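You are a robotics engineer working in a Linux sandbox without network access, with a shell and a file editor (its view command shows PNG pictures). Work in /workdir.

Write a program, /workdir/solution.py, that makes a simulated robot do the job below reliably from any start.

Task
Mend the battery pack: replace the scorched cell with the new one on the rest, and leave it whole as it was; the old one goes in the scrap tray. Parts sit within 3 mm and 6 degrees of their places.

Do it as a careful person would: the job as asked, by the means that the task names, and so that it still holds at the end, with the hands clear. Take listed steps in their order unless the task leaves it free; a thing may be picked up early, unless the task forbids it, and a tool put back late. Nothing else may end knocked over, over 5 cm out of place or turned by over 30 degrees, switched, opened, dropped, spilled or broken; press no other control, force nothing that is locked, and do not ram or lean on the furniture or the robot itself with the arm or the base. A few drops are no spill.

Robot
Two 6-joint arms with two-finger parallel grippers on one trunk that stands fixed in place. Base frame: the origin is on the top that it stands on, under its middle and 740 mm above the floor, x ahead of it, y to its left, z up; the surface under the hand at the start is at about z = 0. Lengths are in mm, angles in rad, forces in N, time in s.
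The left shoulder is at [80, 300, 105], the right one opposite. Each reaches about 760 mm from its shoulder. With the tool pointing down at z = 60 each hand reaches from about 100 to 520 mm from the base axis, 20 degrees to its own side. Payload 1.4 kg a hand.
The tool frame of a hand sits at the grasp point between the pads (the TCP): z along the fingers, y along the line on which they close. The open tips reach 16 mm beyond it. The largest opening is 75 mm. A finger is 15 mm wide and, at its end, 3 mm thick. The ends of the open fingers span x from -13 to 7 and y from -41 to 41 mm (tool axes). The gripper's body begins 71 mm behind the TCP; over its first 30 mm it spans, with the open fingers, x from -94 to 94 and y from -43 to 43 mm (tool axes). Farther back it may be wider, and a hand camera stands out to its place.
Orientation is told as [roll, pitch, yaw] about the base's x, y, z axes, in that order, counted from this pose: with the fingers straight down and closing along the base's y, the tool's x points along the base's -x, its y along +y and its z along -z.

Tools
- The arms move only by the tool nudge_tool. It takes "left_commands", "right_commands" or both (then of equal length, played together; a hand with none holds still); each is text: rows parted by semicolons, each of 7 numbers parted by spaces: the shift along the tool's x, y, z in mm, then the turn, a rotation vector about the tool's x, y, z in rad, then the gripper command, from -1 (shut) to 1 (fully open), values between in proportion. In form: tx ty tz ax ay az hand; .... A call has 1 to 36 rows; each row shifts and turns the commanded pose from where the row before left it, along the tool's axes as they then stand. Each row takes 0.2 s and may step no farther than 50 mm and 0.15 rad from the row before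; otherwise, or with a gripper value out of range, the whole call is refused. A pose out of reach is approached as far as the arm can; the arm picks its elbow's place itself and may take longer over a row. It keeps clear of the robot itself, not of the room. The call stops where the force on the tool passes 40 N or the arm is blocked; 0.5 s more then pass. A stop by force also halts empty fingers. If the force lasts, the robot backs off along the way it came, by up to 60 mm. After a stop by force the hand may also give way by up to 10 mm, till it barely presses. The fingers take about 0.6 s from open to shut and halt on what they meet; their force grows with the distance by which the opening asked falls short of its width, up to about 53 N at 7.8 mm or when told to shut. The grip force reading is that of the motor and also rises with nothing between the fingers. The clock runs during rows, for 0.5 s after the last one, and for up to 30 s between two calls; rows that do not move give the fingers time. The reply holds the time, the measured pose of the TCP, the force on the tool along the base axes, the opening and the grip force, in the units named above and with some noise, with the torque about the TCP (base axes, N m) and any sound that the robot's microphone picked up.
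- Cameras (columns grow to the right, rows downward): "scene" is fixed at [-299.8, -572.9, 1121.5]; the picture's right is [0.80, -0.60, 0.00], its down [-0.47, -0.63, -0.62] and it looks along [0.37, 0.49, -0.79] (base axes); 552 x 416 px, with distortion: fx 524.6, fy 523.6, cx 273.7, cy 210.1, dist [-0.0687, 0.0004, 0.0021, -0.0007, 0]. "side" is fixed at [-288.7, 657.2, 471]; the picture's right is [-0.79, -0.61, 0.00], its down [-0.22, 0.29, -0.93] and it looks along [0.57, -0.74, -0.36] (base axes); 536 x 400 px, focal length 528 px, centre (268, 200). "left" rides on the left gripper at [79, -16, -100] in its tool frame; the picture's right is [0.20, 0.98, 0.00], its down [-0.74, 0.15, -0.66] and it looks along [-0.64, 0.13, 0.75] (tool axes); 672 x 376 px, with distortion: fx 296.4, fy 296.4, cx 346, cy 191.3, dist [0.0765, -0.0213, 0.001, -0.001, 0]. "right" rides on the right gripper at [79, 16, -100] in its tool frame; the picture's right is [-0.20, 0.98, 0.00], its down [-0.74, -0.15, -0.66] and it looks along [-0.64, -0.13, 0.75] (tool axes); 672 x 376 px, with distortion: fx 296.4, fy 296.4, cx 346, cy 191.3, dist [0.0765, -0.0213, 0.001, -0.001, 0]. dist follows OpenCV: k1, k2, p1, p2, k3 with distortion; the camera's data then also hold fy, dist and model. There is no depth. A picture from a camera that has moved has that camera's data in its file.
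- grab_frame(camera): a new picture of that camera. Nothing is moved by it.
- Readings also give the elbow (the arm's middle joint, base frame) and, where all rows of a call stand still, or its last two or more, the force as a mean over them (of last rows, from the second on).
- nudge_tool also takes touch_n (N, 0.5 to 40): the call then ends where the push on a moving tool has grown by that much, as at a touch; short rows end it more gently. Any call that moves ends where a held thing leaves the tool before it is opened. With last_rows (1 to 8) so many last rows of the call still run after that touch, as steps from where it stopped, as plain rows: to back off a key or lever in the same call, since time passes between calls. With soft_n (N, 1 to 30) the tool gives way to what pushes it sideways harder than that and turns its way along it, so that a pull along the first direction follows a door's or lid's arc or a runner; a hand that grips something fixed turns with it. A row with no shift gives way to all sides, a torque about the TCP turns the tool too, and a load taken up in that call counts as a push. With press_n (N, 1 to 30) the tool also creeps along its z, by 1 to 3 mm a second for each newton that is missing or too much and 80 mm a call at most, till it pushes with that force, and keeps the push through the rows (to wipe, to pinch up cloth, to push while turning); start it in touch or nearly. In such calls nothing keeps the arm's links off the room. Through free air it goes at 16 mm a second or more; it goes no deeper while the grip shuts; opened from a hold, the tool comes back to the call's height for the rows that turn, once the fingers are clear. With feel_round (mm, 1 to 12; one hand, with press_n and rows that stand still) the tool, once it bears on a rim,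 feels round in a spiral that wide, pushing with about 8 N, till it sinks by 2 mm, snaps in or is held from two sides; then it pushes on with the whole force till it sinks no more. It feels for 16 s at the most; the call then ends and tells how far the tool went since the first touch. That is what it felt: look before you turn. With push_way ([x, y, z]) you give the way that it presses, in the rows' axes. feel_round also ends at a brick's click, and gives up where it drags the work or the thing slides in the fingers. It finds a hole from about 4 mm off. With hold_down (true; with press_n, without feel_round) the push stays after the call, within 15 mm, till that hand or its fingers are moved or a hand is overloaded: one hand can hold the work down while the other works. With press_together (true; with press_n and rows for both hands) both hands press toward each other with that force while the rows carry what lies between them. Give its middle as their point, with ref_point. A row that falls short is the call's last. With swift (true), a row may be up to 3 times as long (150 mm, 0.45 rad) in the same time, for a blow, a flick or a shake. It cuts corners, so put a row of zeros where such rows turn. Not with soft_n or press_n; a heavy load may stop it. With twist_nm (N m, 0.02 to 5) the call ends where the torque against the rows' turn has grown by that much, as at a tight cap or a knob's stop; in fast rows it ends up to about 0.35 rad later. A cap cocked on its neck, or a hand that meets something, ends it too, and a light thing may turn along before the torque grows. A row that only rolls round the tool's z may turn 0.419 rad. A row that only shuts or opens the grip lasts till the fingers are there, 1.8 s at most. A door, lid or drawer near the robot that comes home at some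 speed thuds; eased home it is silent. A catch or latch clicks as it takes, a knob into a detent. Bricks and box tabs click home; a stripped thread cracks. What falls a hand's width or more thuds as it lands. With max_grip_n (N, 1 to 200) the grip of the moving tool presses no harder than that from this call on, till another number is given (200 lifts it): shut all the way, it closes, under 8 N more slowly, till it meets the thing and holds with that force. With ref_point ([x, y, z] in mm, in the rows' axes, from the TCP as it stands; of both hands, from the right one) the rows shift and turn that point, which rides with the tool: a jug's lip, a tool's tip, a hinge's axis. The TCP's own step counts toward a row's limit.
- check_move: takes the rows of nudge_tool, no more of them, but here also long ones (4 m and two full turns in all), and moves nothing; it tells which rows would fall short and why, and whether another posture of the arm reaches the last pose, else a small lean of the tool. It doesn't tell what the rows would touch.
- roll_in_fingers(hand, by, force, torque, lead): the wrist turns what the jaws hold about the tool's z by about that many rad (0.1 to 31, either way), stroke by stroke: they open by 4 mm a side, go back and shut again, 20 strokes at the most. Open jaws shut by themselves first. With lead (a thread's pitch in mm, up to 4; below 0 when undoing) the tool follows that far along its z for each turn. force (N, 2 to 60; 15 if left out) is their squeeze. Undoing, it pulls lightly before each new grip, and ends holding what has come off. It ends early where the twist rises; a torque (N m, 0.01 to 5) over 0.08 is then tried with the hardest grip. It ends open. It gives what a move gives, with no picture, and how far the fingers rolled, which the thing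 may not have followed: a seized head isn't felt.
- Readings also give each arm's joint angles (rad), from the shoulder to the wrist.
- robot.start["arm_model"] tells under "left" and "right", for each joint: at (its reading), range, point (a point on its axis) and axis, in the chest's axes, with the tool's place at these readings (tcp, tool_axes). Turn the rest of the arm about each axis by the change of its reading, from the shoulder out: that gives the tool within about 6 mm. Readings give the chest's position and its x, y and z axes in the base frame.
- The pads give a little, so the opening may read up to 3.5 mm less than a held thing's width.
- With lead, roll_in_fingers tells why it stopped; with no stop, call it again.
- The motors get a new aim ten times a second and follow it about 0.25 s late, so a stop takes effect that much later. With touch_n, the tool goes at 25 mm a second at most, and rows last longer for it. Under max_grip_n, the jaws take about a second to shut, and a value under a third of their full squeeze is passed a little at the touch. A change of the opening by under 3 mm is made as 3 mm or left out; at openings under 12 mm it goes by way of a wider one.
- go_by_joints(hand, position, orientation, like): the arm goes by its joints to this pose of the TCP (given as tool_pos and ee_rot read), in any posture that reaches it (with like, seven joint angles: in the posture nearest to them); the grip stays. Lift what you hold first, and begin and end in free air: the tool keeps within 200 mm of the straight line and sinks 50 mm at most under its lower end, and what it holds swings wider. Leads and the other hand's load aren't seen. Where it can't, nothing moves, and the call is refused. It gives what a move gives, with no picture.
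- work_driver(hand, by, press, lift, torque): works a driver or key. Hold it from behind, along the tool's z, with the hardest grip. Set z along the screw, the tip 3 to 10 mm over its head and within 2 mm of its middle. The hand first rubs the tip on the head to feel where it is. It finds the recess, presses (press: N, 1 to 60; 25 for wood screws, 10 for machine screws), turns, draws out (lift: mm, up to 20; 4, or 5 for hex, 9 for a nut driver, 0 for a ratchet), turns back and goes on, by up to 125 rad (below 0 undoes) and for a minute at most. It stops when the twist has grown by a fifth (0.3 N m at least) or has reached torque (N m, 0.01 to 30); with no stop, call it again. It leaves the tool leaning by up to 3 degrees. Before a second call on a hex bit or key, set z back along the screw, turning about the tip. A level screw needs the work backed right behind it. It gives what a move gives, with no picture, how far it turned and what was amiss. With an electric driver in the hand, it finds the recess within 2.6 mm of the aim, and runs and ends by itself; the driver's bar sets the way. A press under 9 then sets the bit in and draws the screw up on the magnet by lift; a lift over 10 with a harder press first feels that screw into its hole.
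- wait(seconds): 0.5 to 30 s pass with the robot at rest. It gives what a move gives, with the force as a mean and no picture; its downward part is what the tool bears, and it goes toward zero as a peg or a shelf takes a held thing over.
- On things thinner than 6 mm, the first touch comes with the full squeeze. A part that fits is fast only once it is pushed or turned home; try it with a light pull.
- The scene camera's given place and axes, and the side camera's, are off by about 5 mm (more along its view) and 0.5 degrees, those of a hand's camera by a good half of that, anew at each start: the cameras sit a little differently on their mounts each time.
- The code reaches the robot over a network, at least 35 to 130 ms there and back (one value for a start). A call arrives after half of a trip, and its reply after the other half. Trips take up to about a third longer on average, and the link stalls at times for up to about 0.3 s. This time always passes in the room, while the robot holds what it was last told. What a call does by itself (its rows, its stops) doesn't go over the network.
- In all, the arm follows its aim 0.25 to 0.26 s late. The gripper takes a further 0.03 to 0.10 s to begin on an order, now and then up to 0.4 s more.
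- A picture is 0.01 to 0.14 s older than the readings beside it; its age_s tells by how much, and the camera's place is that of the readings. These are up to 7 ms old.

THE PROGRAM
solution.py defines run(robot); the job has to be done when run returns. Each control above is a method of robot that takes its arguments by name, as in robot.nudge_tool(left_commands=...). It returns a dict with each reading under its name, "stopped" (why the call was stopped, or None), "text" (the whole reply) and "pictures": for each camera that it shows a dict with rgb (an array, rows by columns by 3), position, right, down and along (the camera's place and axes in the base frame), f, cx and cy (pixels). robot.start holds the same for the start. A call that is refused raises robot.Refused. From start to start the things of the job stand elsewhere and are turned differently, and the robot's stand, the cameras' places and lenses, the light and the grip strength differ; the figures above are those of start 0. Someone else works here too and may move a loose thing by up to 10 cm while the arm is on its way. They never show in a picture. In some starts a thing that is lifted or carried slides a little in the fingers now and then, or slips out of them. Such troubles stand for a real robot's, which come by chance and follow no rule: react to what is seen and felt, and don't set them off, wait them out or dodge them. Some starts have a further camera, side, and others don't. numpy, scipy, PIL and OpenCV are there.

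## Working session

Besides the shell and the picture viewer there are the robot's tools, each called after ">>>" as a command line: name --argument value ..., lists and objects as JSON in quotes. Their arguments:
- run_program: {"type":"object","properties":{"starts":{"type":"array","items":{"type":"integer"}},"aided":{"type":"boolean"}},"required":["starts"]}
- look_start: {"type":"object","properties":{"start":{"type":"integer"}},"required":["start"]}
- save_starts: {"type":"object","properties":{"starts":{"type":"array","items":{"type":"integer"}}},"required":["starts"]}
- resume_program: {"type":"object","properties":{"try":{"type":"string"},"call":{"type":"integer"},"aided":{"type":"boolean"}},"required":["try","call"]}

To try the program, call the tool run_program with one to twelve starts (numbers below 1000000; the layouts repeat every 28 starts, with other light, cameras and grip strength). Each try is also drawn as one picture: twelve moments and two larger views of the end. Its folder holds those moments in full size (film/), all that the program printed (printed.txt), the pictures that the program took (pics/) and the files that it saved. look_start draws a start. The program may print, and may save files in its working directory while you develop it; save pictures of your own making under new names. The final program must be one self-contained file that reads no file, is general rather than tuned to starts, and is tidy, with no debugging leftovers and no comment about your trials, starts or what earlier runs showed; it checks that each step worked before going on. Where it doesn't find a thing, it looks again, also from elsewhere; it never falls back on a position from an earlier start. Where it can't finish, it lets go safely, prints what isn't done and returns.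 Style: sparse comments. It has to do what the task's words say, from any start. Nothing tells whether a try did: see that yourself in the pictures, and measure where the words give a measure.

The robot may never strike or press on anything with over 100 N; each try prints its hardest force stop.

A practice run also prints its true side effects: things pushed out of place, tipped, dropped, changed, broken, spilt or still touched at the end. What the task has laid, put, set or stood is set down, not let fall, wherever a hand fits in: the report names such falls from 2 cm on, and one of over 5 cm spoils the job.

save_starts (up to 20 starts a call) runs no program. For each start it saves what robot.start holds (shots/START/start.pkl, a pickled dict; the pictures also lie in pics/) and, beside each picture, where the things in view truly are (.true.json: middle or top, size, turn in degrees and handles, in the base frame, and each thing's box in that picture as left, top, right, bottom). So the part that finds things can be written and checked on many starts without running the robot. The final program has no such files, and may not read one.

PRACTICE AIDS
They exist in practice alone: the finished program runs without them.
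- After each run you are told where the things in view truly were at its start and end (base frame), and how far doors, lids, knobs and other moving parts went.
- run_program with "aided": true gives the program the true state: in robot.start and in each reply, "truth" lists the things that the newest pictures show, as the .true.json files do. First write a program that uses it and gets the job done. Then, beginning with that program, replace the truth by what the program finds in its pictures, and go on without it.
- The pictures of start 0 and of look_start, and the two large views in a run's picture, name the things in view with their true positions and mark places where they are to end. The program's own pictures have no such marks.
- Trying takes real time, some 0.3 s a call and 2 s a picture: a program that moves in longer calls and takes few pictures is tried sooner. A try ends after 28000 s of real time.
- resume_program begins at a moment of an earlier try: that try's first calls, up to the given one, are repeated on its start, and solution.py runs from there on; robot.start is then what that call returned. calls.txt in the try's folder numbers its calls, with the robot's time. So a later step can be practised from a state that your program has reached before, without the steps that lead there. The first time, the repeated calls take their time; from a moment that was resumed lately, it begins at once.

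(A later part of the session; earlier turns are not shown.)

```bash
cd /workdir && cat src/e_scene.py
```

```text
# ---------------------------------------------------------------- keeping track of things

ON_TABLE = np.array([60, 60, 0.2, 1e-3, 1e-3, 0.5])
SEATED = np.array([0.2, 0.2, 0.2, 2e-3, 1e-3, 1e-3])
IN_HAND = np.array([0.6, 0.4, 0.6, 0.008, 0.014, 0.008])
SLID = np.array([3, 1, 6, 0.03, 0.12, 0.05])
SWELLING = 0.4
FINGER_EDGES = np.array([[(7, 2.45, 11), (7.1, 6.15, -11.3)], [(7.05, 5.8, -11.3), (6.8, 20.2, -45)],
                         [(-35.3, 0, -25), (-13.9, 0, 5)]])
GAINS = np.diag([0, 0.9, 1.5, 1.2, 1.5, 1.5, 1.5, 0]) - 0.5
GAINS[:, TABLE], GAINS[TABLE], GAINS[:, HIDDEN] = -1, 0, 0
GAINS[DARK, WHITE], GAINS[RED, BROWN] = 0, 0.6
CELL_SIZE, MAP_CORNER = 5, np.array([-150, -750])
MAP = np.moveaxis(np.mgrid[:220, :300, :1], 0, -1)[:, :, 0] * CELL_SIZE + [*MAP_CORNER, 0]


def on_map(layer, points):
    index = np.clip(np.round((points[..., :2] - MAP_CORNER) / CELL_SIZE).astype(int), 0, np.array(layer.shape) - 1)
    return layer[index[..., 0], index[..., 1]]


def distance_to(region):
    return ndimage.distance_transform_edt(~region) * CELL_SIZE if region.any() else np.full(region.shape, 1e3)


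def paint(canvas, points, colour):
    """Fills the outline of points, given in the camera's axes, in a picture of half the size."""
    if (points[:, 2] > 10).any():
        cv2.fillConvexPoly(canvas, cv2.convexHull(np.int32(project(points) * 4)), int(colour), shift=3)


class Scene:
    """One Kalman filter over the poses of all parts and the calibrations of both arms."""

    def __init__(self, arms):
        self.arms = arms
        rolls = [turn(X, a * np.pi / 2) for a in (0, 1, -1, 2)]
        self.shell = Part('pack', SHELL, (YELLOW, WHITE, TEAL), depth=1.5, handle=LID_SEAT, weight=2.5)
        self.plug = Part('connector', PLUG)
        self.lid = Part('lid', LID, (WHITE, DARK), rolls, depth=1.5)
        self.clips = [Part('clip', CLIP, (YELLOW,), rolls[:2] + rolls[3:] + [turn(Y, np.pi / 2)], depth=7)
                      for _ in range(2)]
        self.cells = [Part('cell', cell_solids(TEAL)) for _ in range(3)]
        self.old = Part('scorched cell', cell_solids(BROWN), (BROWN,), play=(1, 1, 20, 60, 60, 1), weight=0.45)
        self.new = Part('new cell', cell_solids(TEAL), (TEAL,), play=(1, 1, 20, 60, 60, 1), weight=0.45)
        self.tray = Part('scrap tray', TRAY, (RED,), blur=3)
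        self.parts = [self.shell, self.plug, self.tray, *self.cells, self.old, self.new, self.lid, *self.clips]
        size = 0
        for thing in arms + self.parts:
            thing.slot = slice(size, size + (30 if thing in arms else 6))
            size = thing.slot.stop
        self.zero = np.zeros(size)
        self.P = np.diag(np.r_[CALIBRATION_SPREAD, CALIBRATION_SPREAD, self.zero[60:]] ** 2)
        self.postures = {arm: arm.q for arm in arms}
        for part, seat in zip([self.lid] + self.clips, [LID_SEAT] + CLIP_SEATS):
            part.parent, part.local, part.seat = self.shell, seat, seat
            self.P[part.slot, part.slot] = np.diag((SEATED * (1 if part is self.lid else 3)) ** 2)
        self.bare, self.ever_bare, self.bulky = (np.zeros(MAP.shape[:2], bool) for _ in range(3))
        self.from_tall, self.misses, self.tight = distance_to(self.bulky), 0, False

    def pose(self, thing, x=None):
        x = self.zero if x is None else x
        if isinstance(thing, Part):
            return self.pose(thing.parent, x) @ thing.local @ twist(x[thing.slot])
        return np.eye(4) if thing is None else thing.pose(change=x[thing.slot])

    def camera(self, view, x=None):
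        arm, change = view.arm, (self.zero if x is None else x)[view.arm.slot]
        return arm.pose(view.q, view.gap, change) @ arm.mount @ twist((arm.calibration + change)[MOUNT])

    def known(self):
        return [part for part in self.parts if part.local is not None
                and not (isinstance(part.parent, Part) and part.parent.local is None)]

    def load(self, arm):
        return next((part for part in self.parts if part.parent is arm), None)

    def root(self, part):
        return part.parent if isinstance(part.parent, Part) else part

    def carrier(self, part):
        return self.root(part).parent

    def shake(self, part, size):
        """Allows for the part having slid on the table by about `size` mm."""
        self.P = self.loosened(part, size * np.array([1, 1, 0, 0, 0, 0.01]), np.eye(4))

    def family(self, root):
        return [root] + [part for part in self.parts if part.parent is root]

    @contextlib.contextmanager
    def supposing(self, part, pose):
        before, part.parent, part.local = (part.parent, part.local), None, pose
        yield
        part.parent, part.local = before

    def loosened(self, part, spread, axes):
        """The covariance with the part's pose less sure by `spread`, given in those axes."""
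        turned = np.kron(np.eye(2), self.pose(part)[:3, :3].T @ axes[:3, :3]) * spread
        P = self.P.copy()
        P[part.slot, part.slot] += turned @ turned.T
        return P

    def put(self, part, parent, local, spread):
        """Starts the part afresh at a pose in its parent, with a spread in the parent's axes."""
        part.parent, part.local, part.seen = parent, local, None
        self.P[part.slot] = self.P[:, part.slot] = 0
        self.P = self.loosened(part, spread, self.pose(parent))

    def hand_over(self, part, parent, spread):
        self.put(part, parent, inverse(self.pose(parent)) @ self.pose(part), spread)

    def commit(self, x, P):
        for arm in self.arms:
            arm.calibration = arm.calibration + x[arm.slot]
        for part in self.known():
            part.local = part.local @ twist(x[part.slot])
        self.P = (P + P.T) / 2

    def age(self, arm, q):
        """Lets the posture-bound joint errors fade with the way that the arm has gone."""
        kept = 0.97 * np.exp(-norm(q - self.postures[arm]) / 0.6)
        self.postures[arm] = q
        rows = np.arange(len(self.zero))[arm.slot][DRIFT]
        arm.calibration[DRIFT] *= kept
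        self.P[rows] *= kept
        self.P[:, rows] *= kept
        self.P[rows, rows] += (1 - kept ** 2) * CALIBRATION_SPREAD[DRIFT] ** 2

    def edges(self, view, parts, x):
        """Points on the parts' edges that should show as a change of colour: owner, place, normal, colours."""
        to_camera = inverse(self.camera(view, x))
        solids = [(part, solid, T, inverse(T)) for part in self.known() for T in [to_camera @ self.pose(part, x)]
                  for solid in part.solids]
        colours = np.array([TABLE] + [solid.colour for _, solid, _, _ in solids])
        rows = []
        for i, (part, solid, T, back) in enumerate(solids):
            if part in parts:
                points, ways = solid.edges(back[:3, 3])
                rows.append(np.c_[apply(T, points), ways @ T[:3, :3].T, np.full(len(points), i + 1)])
        rows = np.vstack(rows)
        rows = rows[(rows[:, 2] > 15) & (view.colour_at(project(rows[:, :3])) != HIDDEN)
                    & (apply(inverse(to_camera), rows[:, :3])[:, 2] > 4)]
        normals = (project(rows[:, :3] + 0.1 * rows[:, 3:6]) - project(rows[:, :3]))[:, ::-1] * [1, -1]
        rows = np.c_[rows, normals / (norm(normals)[:, None] + 1e-12)]

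        def beside(distance):
            ways = rays(project(rows[:, :3]) + np.reshape([-distance, distance], (2, 1, 1)) * rows[:, 7:])
            ways = ways.reshape(-1, 3).T
            depths = [solid.depths(back[:3, 3], back[:3, :3] @ ways) for _, solid, _, back in solids]
            return np.argmin([np.full(ways.shape[1], 1e9)] + depths, 0).reshape(2, -1).T

        met = beside(0.15)
        keep = (met == rows[:, 6:7]).any(1) & (colours[met[:, 0]] != colours[met[:, 1]])
        rows, sides = rows[keep], colours[met[keep]]
        keep = ((colours[beside(2.0)] == sides) & (sides != HIDDEN)).all(1)
        owners = np.array([solids[int(i) - 1][0] for i in rows[keep, 6]], object)
        return owners, rows[keep, :3], rows[keep, 7:], sides[keep]

    def sensitivity(self, view, owners, points, normals, x):
        """How each edge point moves along its normal, in pixels, with the filter's state."""
        camera = self.camera(view, x)
        slope = np.c_[normals, -np.sum(normals * points[:, :2], 1) / points[:, 2]] * FOCUS / points[:, 2:]
        places = np.c_[apply(camera, points), np.ones(len(points))]
        levers = ((slope @ camera[:3, :3].T)[:, :, None] * places[:, None]).reshape(-1, 12)

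        def motions(pose, slot):
            back = inverse(pose(x))
            return np.array([(pose(x + step) @ back - np.eye(4))[:3].ravel() / 1e-6
                             for step in np.eye(len(x))[slot] * 1e-6]).T

        J = np.zeros((len(points), len(x)))
        J[:, view.arm.slot] = -levers @ motions(lambda y: self.camera(view, y), view.arm.slot)
        for thing in self.arms + self.parts:
            moved = [part for part in self.parts if thing in (part, part.parent, self.carrier(part))] + [thing]
            rows = np.array([owner in moved for owner in owners])
            if rows.any():
                J[rows, thing.slot] += levers[rows] @ motions(lambda y: self.pose(thing, y), thing.slot)
        return J

    def fit(self, view, edges, P, x=None, widest=14.0):
        """Fits the state to the picture's edges. Gives state, information and each part's share of found edges."""
        x = self.zero if x is None else x
        for remaining in range(5, -1, -1):
            owners, points, normals, sides = edges(x)
            if len(owners) < 10:
                return x, 0 * P, {}
            J = self.sensitivity(view, owners, points, normals, x)
            blur = np.array([getattr(owner, 'blur', 1.0) for owner in owners])
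            spread = np.minimum(1.3 * np.sqrt(abs(np.sum(J @ P * J, 1))), widest)
            places, scores = view.crossings(project(points), normals, sides, int(2.5 * (spread + blur).max()))
            # The border between two colours may show a little to one side, alike all along.
            pairs = np.sort(sides) @ [8, 1]
            signs = (pairs[:, None] == np.unique(pairs)) * np.sign(np.diff(sides))
            step, moved = self.zero, 0 * blur
            for narrowing in np.geomspace(1, 0.25, 7):
                scale = np.maximum(spread * narrowing, 0.7 * blur)[:, None]
                shares = scores * np.exp(-0.5 * ((places - moved[:, None]) / scale) ** 2)
                shares /= (shares.sum(1, keepdims=True) + 0.1) * (2 * scale) ** 2
                weights, pulls = shares.sum(1), np.sum(shares * places, 1)
                shared = signs / (weights @ abs(signs) + SWELLING ** -2)
                K = J.T - (J.T * weights) @ signs @ shared.T
                H = K * weights @ J
                step = np.linalg.solve(np.eye(len(x)) + P @ H, P @ (K @ pulls + H @ x)) - x
                moved = J @ step + shared @ ((pulls - weights * (J @ step)) @ signs)
            x = x + step
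            if remaining == 0 or (spread.max() < 2.8 and abs(moved / blur).max() < 1.5):
                break
            widest = max(2.5, min(spread.max(), widest) / 2.5)
        found = ((abs(places - moved[:, None]) < 1.3 * blur[:, None]) & (scores > 0.2)).any(1)
        quality = {}
        for owner in {None, *owners}:
            rows = (owners == owner) | (owner is None)
            if rows.sum() >= 10:
                expected, met = (normals[r].T @ normals[r] + 1.5 * np.eye(2) for r in (rows, rows & found))
                quality[owner] = np.linalg.eigvals(np.linalg.solve(expected, met)).real.min()
        return x, H, quality

    def accept(self, view, fitted, P):
        x, H, quality = fitted
        P = np.linalg.solve(np.eye(len(x)) + P @ H, P)
        # The linear model is off in proportion to the angles that are still unknown.
        self.commit(x, P + np.diag(P.diagonal()) * 2 * P.diagonal()[view.arm.slot][OFFSETS].max())
        for part in self.parts:
            if quality.get(part, 0) > 0.45:
                part.seen = view
                if part.parent is self.shell:
                    self.shell.seen = view

    def finger_edges(self, view, x):
        to_camera = inverse(self.camera(view, x)) @ view.arm.pose(view.q, view.gap, x[view.arm.slot])
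        lines = FINGER_EDGES[:3 if view.width > 20 else 2] + [0, view.width / 2, 0]
        lines = apply(to_camera, np.vstack([lines, lines[:, ::-1] * [1, -1, 1]]))
        points = np.linspace(lines[:, 0], lines[:, 1], 12)[1:-1].reshape(-1, 3)
        normals = np.tile(np.diff(project(lines), axis=1)[:, 0, ::-1] * [1, -1], (10, 1))
        normals /= norm(normals)[:, None]
        behind = view.colour_at(project(points) + 14 * normals)
        keep = (behind == TABLE) | (behind == WHITE)
        return np.full(keep.sum(), view.arm), points[keep], normals[keep], np.c_[0 * behind + DARK, behind][keep]

    def prepare(self, view):
        """Checks the camera's mount against the empty fingers, then blanks out both arms."""
        arm = view.arm
        if not self.load(arm):
            fitted = self.fit(view, lambda x: self.finger_edges(view, x), self.P)
            if fitted[2].get(None, 0) > 0.6:
                self.accept(view, fitted, self.P)
        balls = arm.other.spheres()[0]
        balls[:, :3] = apply(inverse(self.camera(view)), balls[:, :3])
        tips = [inverse(arm.mount @ twist(change))[:3, 3] for change in (arm.calibration[MOUNT], np.zeros(6))]
        view.hide(balls, project(tips[0]) - project(tips[1]))

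    def guesses(self, view, root):
        """Poses on the table at which the thing covers a blob of its colours well, the best first."""
        camera = self.camera(view)
        to_camera, colours = inverse(camera), view.colours[::2, ::2].copy()
        colours[(colours == TABLE) & ndimage.binary_dilation((colours != TABLE) & (colours != HIDDEN))] = HIDDEN
        shapes = [(part, solid.colour, solid.hull if part is root else apply(part.local, solid.hull))
                  for part in self.family(root) for solid in part.solids]
        for part in set(self.known()) - set(self.family(root)):
            for solid in part.solids:
                if solid.colour in root.marks:
                    paint(colours, apply(to_camera @ self.pose(part), solid.hull), HIDDEN)
        radius = norm(root.hull).max()

        def score(T, share=False):
            canvas = np.zeros_like(colours)
            for _, colour, hull in shapes:
                paint(canvas, apply(to_camera @ T, hull), colour)
            gains = GAINS[canvas[canvas > 0], colours[canvas > 0]]
            return gains.sum() / (len(gains) + 10 if share else 1)

        def climb(best, T):
            for size in (16, 16, 8, 8, 4, 2):
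                for step in (shift(size), shift(y=size), turn(Z, 0.7 * size / radius)):
                    for move in (step, inverse(step)):
                        upright = shift(*T[:3, 3]) @ turn(Z, heading(T))
                        moved = upright @ move @ inverse(upright) @ T
                        best, T = max((best, T), (score(moved), moved), key=lambda option: option[0])
            return best, T

        blobs = []
        for colour in root.marks:
            _, _, stats, centres = cv2.connectedComponentsWithStats(np.uint8(colours == colour))
            for area, centre in zip(stats[1:, 4], centres[1:]):
                way = camera[:3, :3] @ rays(2 * centre)
                area *= (2 * (camera[2, 3] - 15) / way[2] / FOCUS) ** 2
                if way[2] < -0.25 and 120 < area < 6 * radius ** 2:
                    blobs.append((area * GAINS[colour, colour], colour, way))
        turns = np.arange(-np.pi, np.pi, min(0.4, 12 / radius))
        if root.local is not None and radius > 50:
            turns = heading(root.local) + turns[abs(turns) < np.pi / 2]
        found = []
        for rest, (_, colour, way) in itertools.product(root.rests, sorted(blobs, key=lambda b: -b[0])[:5]):
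            options = []
            for part in {part for part, shade, _ in shapes if shade == colour}:
                anchor = np.vstack([hull for p, shade, hull in shapes if p is part and shade == colour]).mean(0)
                for angle in turns:
                    T = turn(Z, angle) @ root.resting(rest)
                    point = apply(T, anchor)
                    T = shift(*(camera[:3, 3] + way * (point[2] - camera[2, 3]) / way[2] - point)) @ T
                    options.append((score(T), T))
            found += [climb(*option) for option in sorted(options, key=lambda option: -option[0])[:2]]
        found = [(score(T, True), T) for _, T in sorted(found, key=lambda option: -option[0])[:4]]
        return [option for option in found if option[0] > 0.15]

    def track(self, view, root, insist):
        """Follows a thing and what sits in it; if it has moved and is wanted, finds it anew."""
        def edges(x):
            return self.edges(view, self.family(root), x)

        def attempt(P, x=None):
            fitted = self.fit(view, edges, P, x)
            if fitted[2].get(None, 0) > 0.55:
                self.accept(view, fitted, P)
                return True

        def starts():
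            if before is not None:
                yield before, SLID if root.parent else ON_TABLE * root.play
            if root.parent is None:
                root.local = before
                yield from ((T, ON_TABLE * root.play) for _, T in self.guesses(view, root))

        before, sure = root.local, self.P.copy()
        if before is not None and attempt(sure) or not insist:
            return
        for start, spread in starts():
            self.put(root, root.parent, start, spread)
            x, H, quality = fitted = self.fit(view, edges, self.P, widest=9)
            if quality.get(None, 0) > 0.62:
                if before is not None:
                    change = x.copy()
                    change[root.slot] = offset(before, start @ twist(x[root.slot]))
                    x = np.linalg.solve(np.eye(len(x)) + sure @ H, sure @ H @ change)
                    root.local = before
                    if change @ H @ (change - x) < 50 and attempt(sure, x):
                        return
                root.local = start
                return self.accept(view, fitted, self.P)
        root.local, self.P = before, sure

    def observe(self, view, wanted=()):
        """Takes in a picture that has just been taken."""
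        self.age(view.arm, view.q)
        self.prepare(view)
        if self.load(view.arm):
            self.P = self.loosened(self.load(view.arm), IN_HAND / 4, view.arm.pose())
        for part in sorted(self.parts, key=lambda part: part.parent is not view.arm):
            if not isinstance(part.parent, Part) and (part in wanted or part.local is not None):
                self.track(view, part, part in wanted or part.parent is view.arm)

    def chart(self, view):
        """Notes where the view shows bare table, and where something large."""
        camera = self.camera(view)
        points = apply(inverse(camera), MAP)
        steepness = camera[2, 3] / norm(points)
        colours = np.where((points[..., 2] > 30) & (steepness > 0.3), view.colour_at(project(points)), HIDDEN)
        patches, _ = ndimage.label(ndimage.binary_opening(colours == TABLE, np.ones((3, 3))))
        bare = (patches > 0) & (np.bincount(patches.ravel())[patches] > 300)
        taken = ndimage.binary_opening(~bare & (colours != HIDDEN), np.ones((2, 2)))
        self.bare = self.bare & ~(taken & (steepness > 0.65)) | bare
        self.ever_bare |= bare
        pale = taken & (colours != RED) & (colours != BROWN)
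        self.bulky |= (distance_to(distance_to(~pale) > 45) < 65) & pale
        tall = self.bulky & ~self.ever_bare & (self.distances(self.known()) > 40)
        self.from_tall = distance_to(tall) - distance_to(~tall)

    def distances(self, parts):
        """The map of distances to those of the parts that are not carried."""
        covered = np.zeros(MAP.shape[:2], np.uint8)
        for part in parts:
            if not self.carrier(part):
                corners = (apply(self.pose(part), part.hull)[:, :2] - MAP_CORNER) / CELL_SIZE
                cv2.fillConvexPoly(covered, cv2.convexHull(np.int32(np.round(corners[:, ::-1]))), 1)
        return distance_to(covered > 0)
```

```bash
cd /workdir && cat src/f_plan.py
```

```text
# ---------------------------------------------------------------- planning

HOME = np.array([-0.1, -0.45, -0.55, 1.45, 0, 0])
FOLDED = np.array([0, -0.5, 0.2, 1.3, 0, 0])
COLUMNS = np.array([(0, 0, 50, 2000), (60, 300, 55, 150), (60, -300, 55, 150)])
RANDOM = np.random.default_rng(0)
TALL, CLUTTER, HOVER, UNFIT = 275, 28, 45, 100
FIRM, HOLDING, HARDEST = 27, 32, 35


def mirrored(arm, q):
    return q * np.array([arm.side, 1, 1, 1, arm.side, arm.side])


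def tool_at(lean=0.0, spin=0.0, depth=0.0):
    """The tool's pose when its fingertips reach about `depth` below the origin."""
    return shift(z=5 * abs(np.sin(lean))) @ turn(Y, lean) @ turn(Z, spin) @ DOWN @ shift(2, 0, depth - 16)


def tilt(T):
    return np.arccos(np.clip(-T[2, 2], -1, 1))


def backed(T, height):
    """The tool drawn back along its fingers till it is about that much higher."""
    return T @ shift(z=-height / max(-T[2, 2], 0.6))


def cheapest(options):
    return min(options, key=lambda option: option[0], default=(np.inf,))


def apart(first, second):
    """The smallest gap between two arms' spheres; the first may be a stack of postures."""
    gaps = norm(first[..., None, :3] - second[:, None, :, :3]) - first[..., None, 3] - second[:, None, :, 3]
    return gaps.min((-1, -2, -3)) - 5


def from_columns(spheres):
    beside = norm(spheres[..., None, :2] - COLUMNS[:, :2]) - COLUMNS[:, 2]
    return (np.maximum(beside, spheres[..., 2:3] - COLUMNS[:, 3]) - spheres[..., 3:]).min()


def crowding(gaps):
    gaps = np.asarray(gaps)
    return np.exp(-gaps.clip(0) / 12) + (gaps < 0) * (UNFIT - gaps)


class Space:
    """Rates an arm's postures by how clear they are of the robot, of tall things and of the parts."""

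    def __init__(self, scene, arm, width, touched=None, alone=False, without=None):
        self.scene, self.arm, self.width = scene, arm, width
        self.other = None if alone else arm.other.spheres()
        solids = [(part, solid) for part in scene.known() for solid in part.solids
                  if without not in (part, scene.root(part)) and not scene.carrier(part)]
        self.frames = np.array([inverse(scene.pose(p) @ shift(*s.middle)) for p, s in solids]).reshape(-1, 4, 4)
        self.halves = np.array([solid.half for _, solid in solids]).reshape(-1, 1, 3)
        self.touched = [touched is not None and touched in (part, part.parent) for part, _ in solids]

    def cost(self, q, working=False):
        """In work the fingers may be at the table and at the touched thing; else all stays above the clutter."""
        if q is None or joint_room(q) < 0:
            return 10 * UNFIT
        whole, load = self.arm.spheres(q, self.width), self.scene.load(self.arm)
        if load and not working:
            points = apply(self.arm.pose(q) @ load.local, np.vstack([solid.points[::5] for solid in load.solids]))
            whole = np.hstack([whole[:, :-3], [np.c_[points, 0 * points[:, 0]]] * 2, whole[:, -3:]])
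        centres, heights, radii = whole[0, :-3, :3], whole[0, :-3, 2], whole[0, :-3, 3]
        local = centres @ self.frames[:, :3, :3].transpose(0, 2, 1) + self.frames[:, None, :3, 3]
        to_parts = norm((abs(local) - self.halves).clip(0)) - radii
        to_floor = heights - radii - (0 if working else CLUTTER)
        if working:
            to_parts[self.touched, :len(FINGER) * 2] += 30
            to_floor[[0, 1, len(FINGER), len(FINGER) + 1]] += 30
        # Tall things mostly slope away, so coming over their foot is only discouraged.
        level = on_map(self.scene.from_tall, centres)
        above = np.minimum(heights - TALL, level + 200)
        upright, sloped = (np.maximum(gap, above) - radii for gap in (level, 0.94 * level + 0.3 * heights))
        gaps = [to_parts.min(initial=UNFIT), to_floor.min(), from_columns(whole[:, :-3]), sloped.min(),
                150 * joint_room(q)]
        if self.other is not None:
            gaps.append(apart(whole, self.other))
        return crowding(gaps).sum() + np.logaddexp(0, -upright.min() / 15)

    def work(self, T, force=0, exits=(backed, raised)):
        """The cost of reaching T, pushing upward there with that force, and leaving by the exits."""
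        q = self.arm.joints(T)
        cost = self.cost(q, True) + 2 * tilt(T) ** 2 + min(self.scene.misses, 2) * RANDOM.random()
        if force and cost < UNFIT:
            aim, share = self.arm.pushing(q, force)
            gap = from_columns(self.arm.spheres(aim, self.width)[1, :-3])
            cost += (force - share * force) ** 2 / 14 + np.logaddexp(0, -gap / 4)
        for leave in exits:
            if cost < UNFIT / 2:
                cost += 0.5 * self.cost(self.arm.joints(leave(T, HOVER)))
        return cost if cost < UNFIT / 2 else np.inf

    def swept(self, T, recoil=0):
        """The room that the arm takes at T, on its way there, and when a pull of that force comes free."""
        postures = [self.arm.joints(pose) for pose in (T, backed(T, HOVER))]
        if recoil:
            postures += [self.arm.pushing(postures[0], recoil)[0], self.arm.joints(raised(T, HOVER))]
        return np.hstack([self.arm.spheres(q, self.width) for q in postures])

    def leg(self, start, end, arch):
        """Joint waypoints that keep the tool's height even, but for an arch."""
        first, last = self.arm.pose(start)[:3, 3], self.arm.pose(end)[:3, 3]
        length = max(norm(last - first), 150 * abs(end - start).max())
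        path = []
        for t in np.linspace(0, 1, int(length / 25) + 2)[1:-1]:
            q = start + (end - start) * t
            T = self.arm.pose(q)
            height = first[2] + (last[2] - first[2]) * t + min(arch, length / 5) * np.sin(np.pi * t) ** 0.5
            level = self.arm.joints(raised(T, height - T[2, 3]))
            path.append(q if level is None else level)
        return path + [end]

    def path(self, goal):
        """The direct way if it is clear, else one from two trees that grow out of both ends till they meet."""
        start = np.clip(self.arm.q, LOWER, UPPER)
        ends, limit = [(q, self.cost(q)) for q in (start, goal)], 1.2
        if ends[1][1] > max(UNFIT, ends[0][1]):
            raise Setback('there is no room for the %s arm' % self.arm.name)

        def clear(q):
            return self.cost(q) < max([limit] + [cost + 0.4 for end, cost in ends if abs(q - end).max() < 0.35])

        def run(a, b, arch=0):
            return list(itertools.takewhile(clear, self.leg(a, b, arch)))

        def direct(a, b):
            legs = (run(a, b, arch) for arch in (15 if self.scene.load(self.arm) else 40, 0))
            return next((leg for leg in legs if leg and leg[-1] is b), None)

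        route, trees = direct(start, goal), ([[start]], [[goal]])
        if route:
            return route
        for limit in np.geomspace(1.2, 3, 400):
            target = np.array([start, goal, FOLDED]).T @ RANDOM.dirichlet([0.4, 0.4, 0.15])
            target = np.clip(target + RANDOM.normal(0, RANDOM.uniform(0.05, 0.4), 6), LOWER, UPPER)
            met = []
            for tree in trees:
                branch = min(tree, key=lambda branch: norm(branch[-1] - target))
                leg = run(branch[-1], target)
                tree += [branch + leg[:n + 1] for n in range(len(leg))]
                met += [tree[-1]] if leg and leg[-1] is target else []
            if len(met) == 2:
                stops, route = met[0] + met[1][-2::-1], [start]
                while len(stops) > 1:
                    legs = ((n, direct(stops[0], stops[n])) for n in range(len(stops) - 1, 1, -2))
                    n, leg = next((found for found in legs if found[1]), (1, stops[1:2]))
                    stops, route = stops[n:], route + leg
                return route[1:]
        raise Setback('the %s arm has no clear way' % self.arm.name)


def room_for(scene, part):
    """The map of distances to anything but bare table and the part itself."""
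    own = scene.family(part)
    others = [other for other in scene.known() if other not in own]
    return np.minimum(distance_to(~scene.bare & (scene.distances(own) > 15)) + 15, scene.distances(others))


def free_spots(scene, part, near, stiffness=0.7):
    """Poses at which the part can lie on bare table, clear of everything, the nearest to a pose first."""
    room = room_for(scene, part)
    half = abs(part.hull).max(0)
    grid = MAP[::4, ::4].reshape(-1, 3)
    options = []
    for angle in np.arange(-np.pi, np.pi, np.pi / 8):
        T = part.resting(turn(Z, heading(near) + angle))
        axis = apply(T, np.linspace(-half, half, 11) * [1, 0, 0])
        gaps = on_map(room, grid[:, None] + axis).min(1) - half[1]
        costs = norm(grid - near[:3, 3]) / 150 + stiffness * abs(angle) + (60 - gaps).clip(0) / 12
        options += [(cost, shift(*spot) @ T) for cost, spot in zip(costs[gaps > 25], grid[gaps > 25])]
    return sorted(options, key=lambda option: option[0])


def grasps(part):
    """Tool poses in the part's frame, each with the pose that the part then has in the hand."""
    free = part.round and part.parent is None
    for lean, spin in itertools.product(np.linspace(-0.7, 0.7, 11), (0, np.pi)):
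        level = part.handle @ tool_at(lean, spin, part.depth)
        for roll in (0, -0.3, 0.3) if free else (0,):
            yield turn(X, roll) @ level, inverse(level)
        if free:
            yield turn(Z, np.pi / 2) @ level, inverse(turn(Z, np.pi / 2) @ level)


def opening_for(part, local):
    return min(part.width(inverse(local)) + (13 if part.round and part.parent else 22), 75)


def plan_place(scene, arm, part, local, base, seats):
    """The best of the seats in `base` for a part that lies so in the hand."""
    space = Space(scene, arm, part.width(inverse(local)) + 10, scene.shell, alone=True, without=part)
    if base is scene.shell and (abs(local[1, 1]) < 0.95 or local[2, 2] > -0.7):
        seats = ()
    force = -FIRM if base is scene.shell and part is not scene.lid else 0
    return cheapest((cost + space.work(scene.pose(base) @ seat @ inverse(local), force), seat) for cost, seat in seats)


def plan_pick(scene, part, pose, onward):
    """The best arm and grasp for the part at that pose, counting the cost of going on with it."""
    options = []
    for arm in scene.arms:
        space = Space(scene, arm, 0, scene.shell, alone=True, without=part)
        for grasp, local in grasps(part):
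            space.width = opening_for(part, local)
            cost = space.work(pose @ grasp) + 2 * abs(grasp[2, 1]) + 3 * abs(local[1, 0])
            if cost < UNFIT:
                options.append((cost + onward(arm, local), arm, grasp, local))
    return cheapest(options)


def grips_along(part, places):
    """Holds on a seated part, each as the part, the tool's pose in its frame and the opening on the way."""
    return [(part, shift(x) @ grasp, opening_for(part, local)) for x in places for grasp, local in grasps(part)]


def presses_on(cell):
    """Holds with the shut fingertips level across the top of a cell."""
    return [(cell, shift(x, 0, 9) @ turn(Z, spin) @ turn(X, roll) @ tool_at(), 0) for x in range(-20, 21, 10)
            for roll in np.linspace(-0.5, 0.5, 7) for spin in (-1.9, -1.57, -1.2, 1.2, 1.57, 1.9)]


def holds_on(scene):
    if scene.lid.parent is scene.shell:
        return grips_along(scene.lid, range(-48, 49, 12))
    return [hold for cell in scene.cells for hold in grips_along(cell, (-13, 0, 13)) + presses_on(cell)]


def plan_pull(scene, part, onward=lambda arm, local: 0):
    """The arm and grasp that pull a part out of the pack, and how the other hand holds the pack down."""
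    options, seat, force = [], part.local[0, 3], HARDEST if scene.tight else FIRM
    for puller in scene.arms:
        space, pulls, swept = Space(scene, puller, 0, scene.shell, alone=True), [], []
        for grasp, local in grasps(part):
            space.width = opening_for(part, local)
            cost = space.work(scene.pose(part) @ grasp, force)
            if cost < UNFIT:
                pulls.append((cost + onward(puller, local), puller, grasp, local))
                swept.append(space.swept(scene.pose(part) @ grasp, 0.85 * force))
        space, swept = Space(scene, puller.other, 0, scene.shell, alone=True), np.array(swept)
        for held, hold, space.width in holds_on(scene) if pulls else ():
            place, T = apply(held.local @ hold, [0, 0, 12])[0], scene.pose(held) @ hold
            leverage = (148 + np.sign(seat - place) * seat) / (148 + np.sign(seat - place) * place)
            cost = space.work(T, -HOLDING, [backed]) if leverage < 2.2 else np.inf
            if cost < UNFIT:
                cost += (10 if scene.tight else 4) * (leverage - 1) + 2 * (space.width == 0)
                near = crowding(apart(swept, space.swept(T)))
                options += [(cost + pull[0] + 2 * n, *pull[1:], (held, hold, space.width))
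                            for pull, n in zip(pulls, near)]
    return cheapest(options)


def plan_bench(scene):
    """Poses of the pack at which both hands can work on it, with their costs; the first is where it lies."""
    pack = scene.shell
    spots, costs = [pack.local], []
    for _, spot in free_spots(scene, pack, shift(290) @ turn(Z, np.pi / 2), 2.5)[:400]:
        if len(spots) < 9 and spot[1, 0] >= 0 and all(norm(apply(spot - T, pack.ends())).max() > 35 for T in spots[1:]):
            spots.append(spot)
    for spot in spots:
        tight = (50 - on_map(room_for(scene, pack), apply(spot, np.linspace(*pack.ends(), 11))).min() + 17).clip(0) / 25
        with scene.supposing(pack, spot):
            costs.append(max(plan_pull(scene, clip)[0] for clip in scene.clips) + tight)
    return [(cost - min(*costs, UNFIT), spot @ turn(Z, flip)) for cost, spot in zip(costs, spots) for flip in (0, np.pi)]


def plan_view(scene, point, avoid):
    """The best arm and posture for a look at a point, from another side than the camera places to avoid."""
    options = []
    for arm in scene.arms:
        space = Space(scene, arm, 0, alone=True)
        for spin, lean, distance in itertools.product(np.arange(12) * np.pi / 6, (-0.3, 0, 0.3, 0.6), (100, 170)):
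            T = shift(*point) @ turn(Z, spin) @ tool_at(lean) @ shift(30, 0, -distance)
            eye, q = (T @ arm.mount)[:3, 3], arm.joints(T)
            cost = space.cost(q) + abs(lean) + distance / 200 + sum(3 * np.exp(-norm(eye - e) / 80) for e in avoid)
            if cost < UNFIT and not scene.load(arm):
                options.append((cost + 0.2 * norm(q - arm.q), arm, q))
    return cheapest(options)
```

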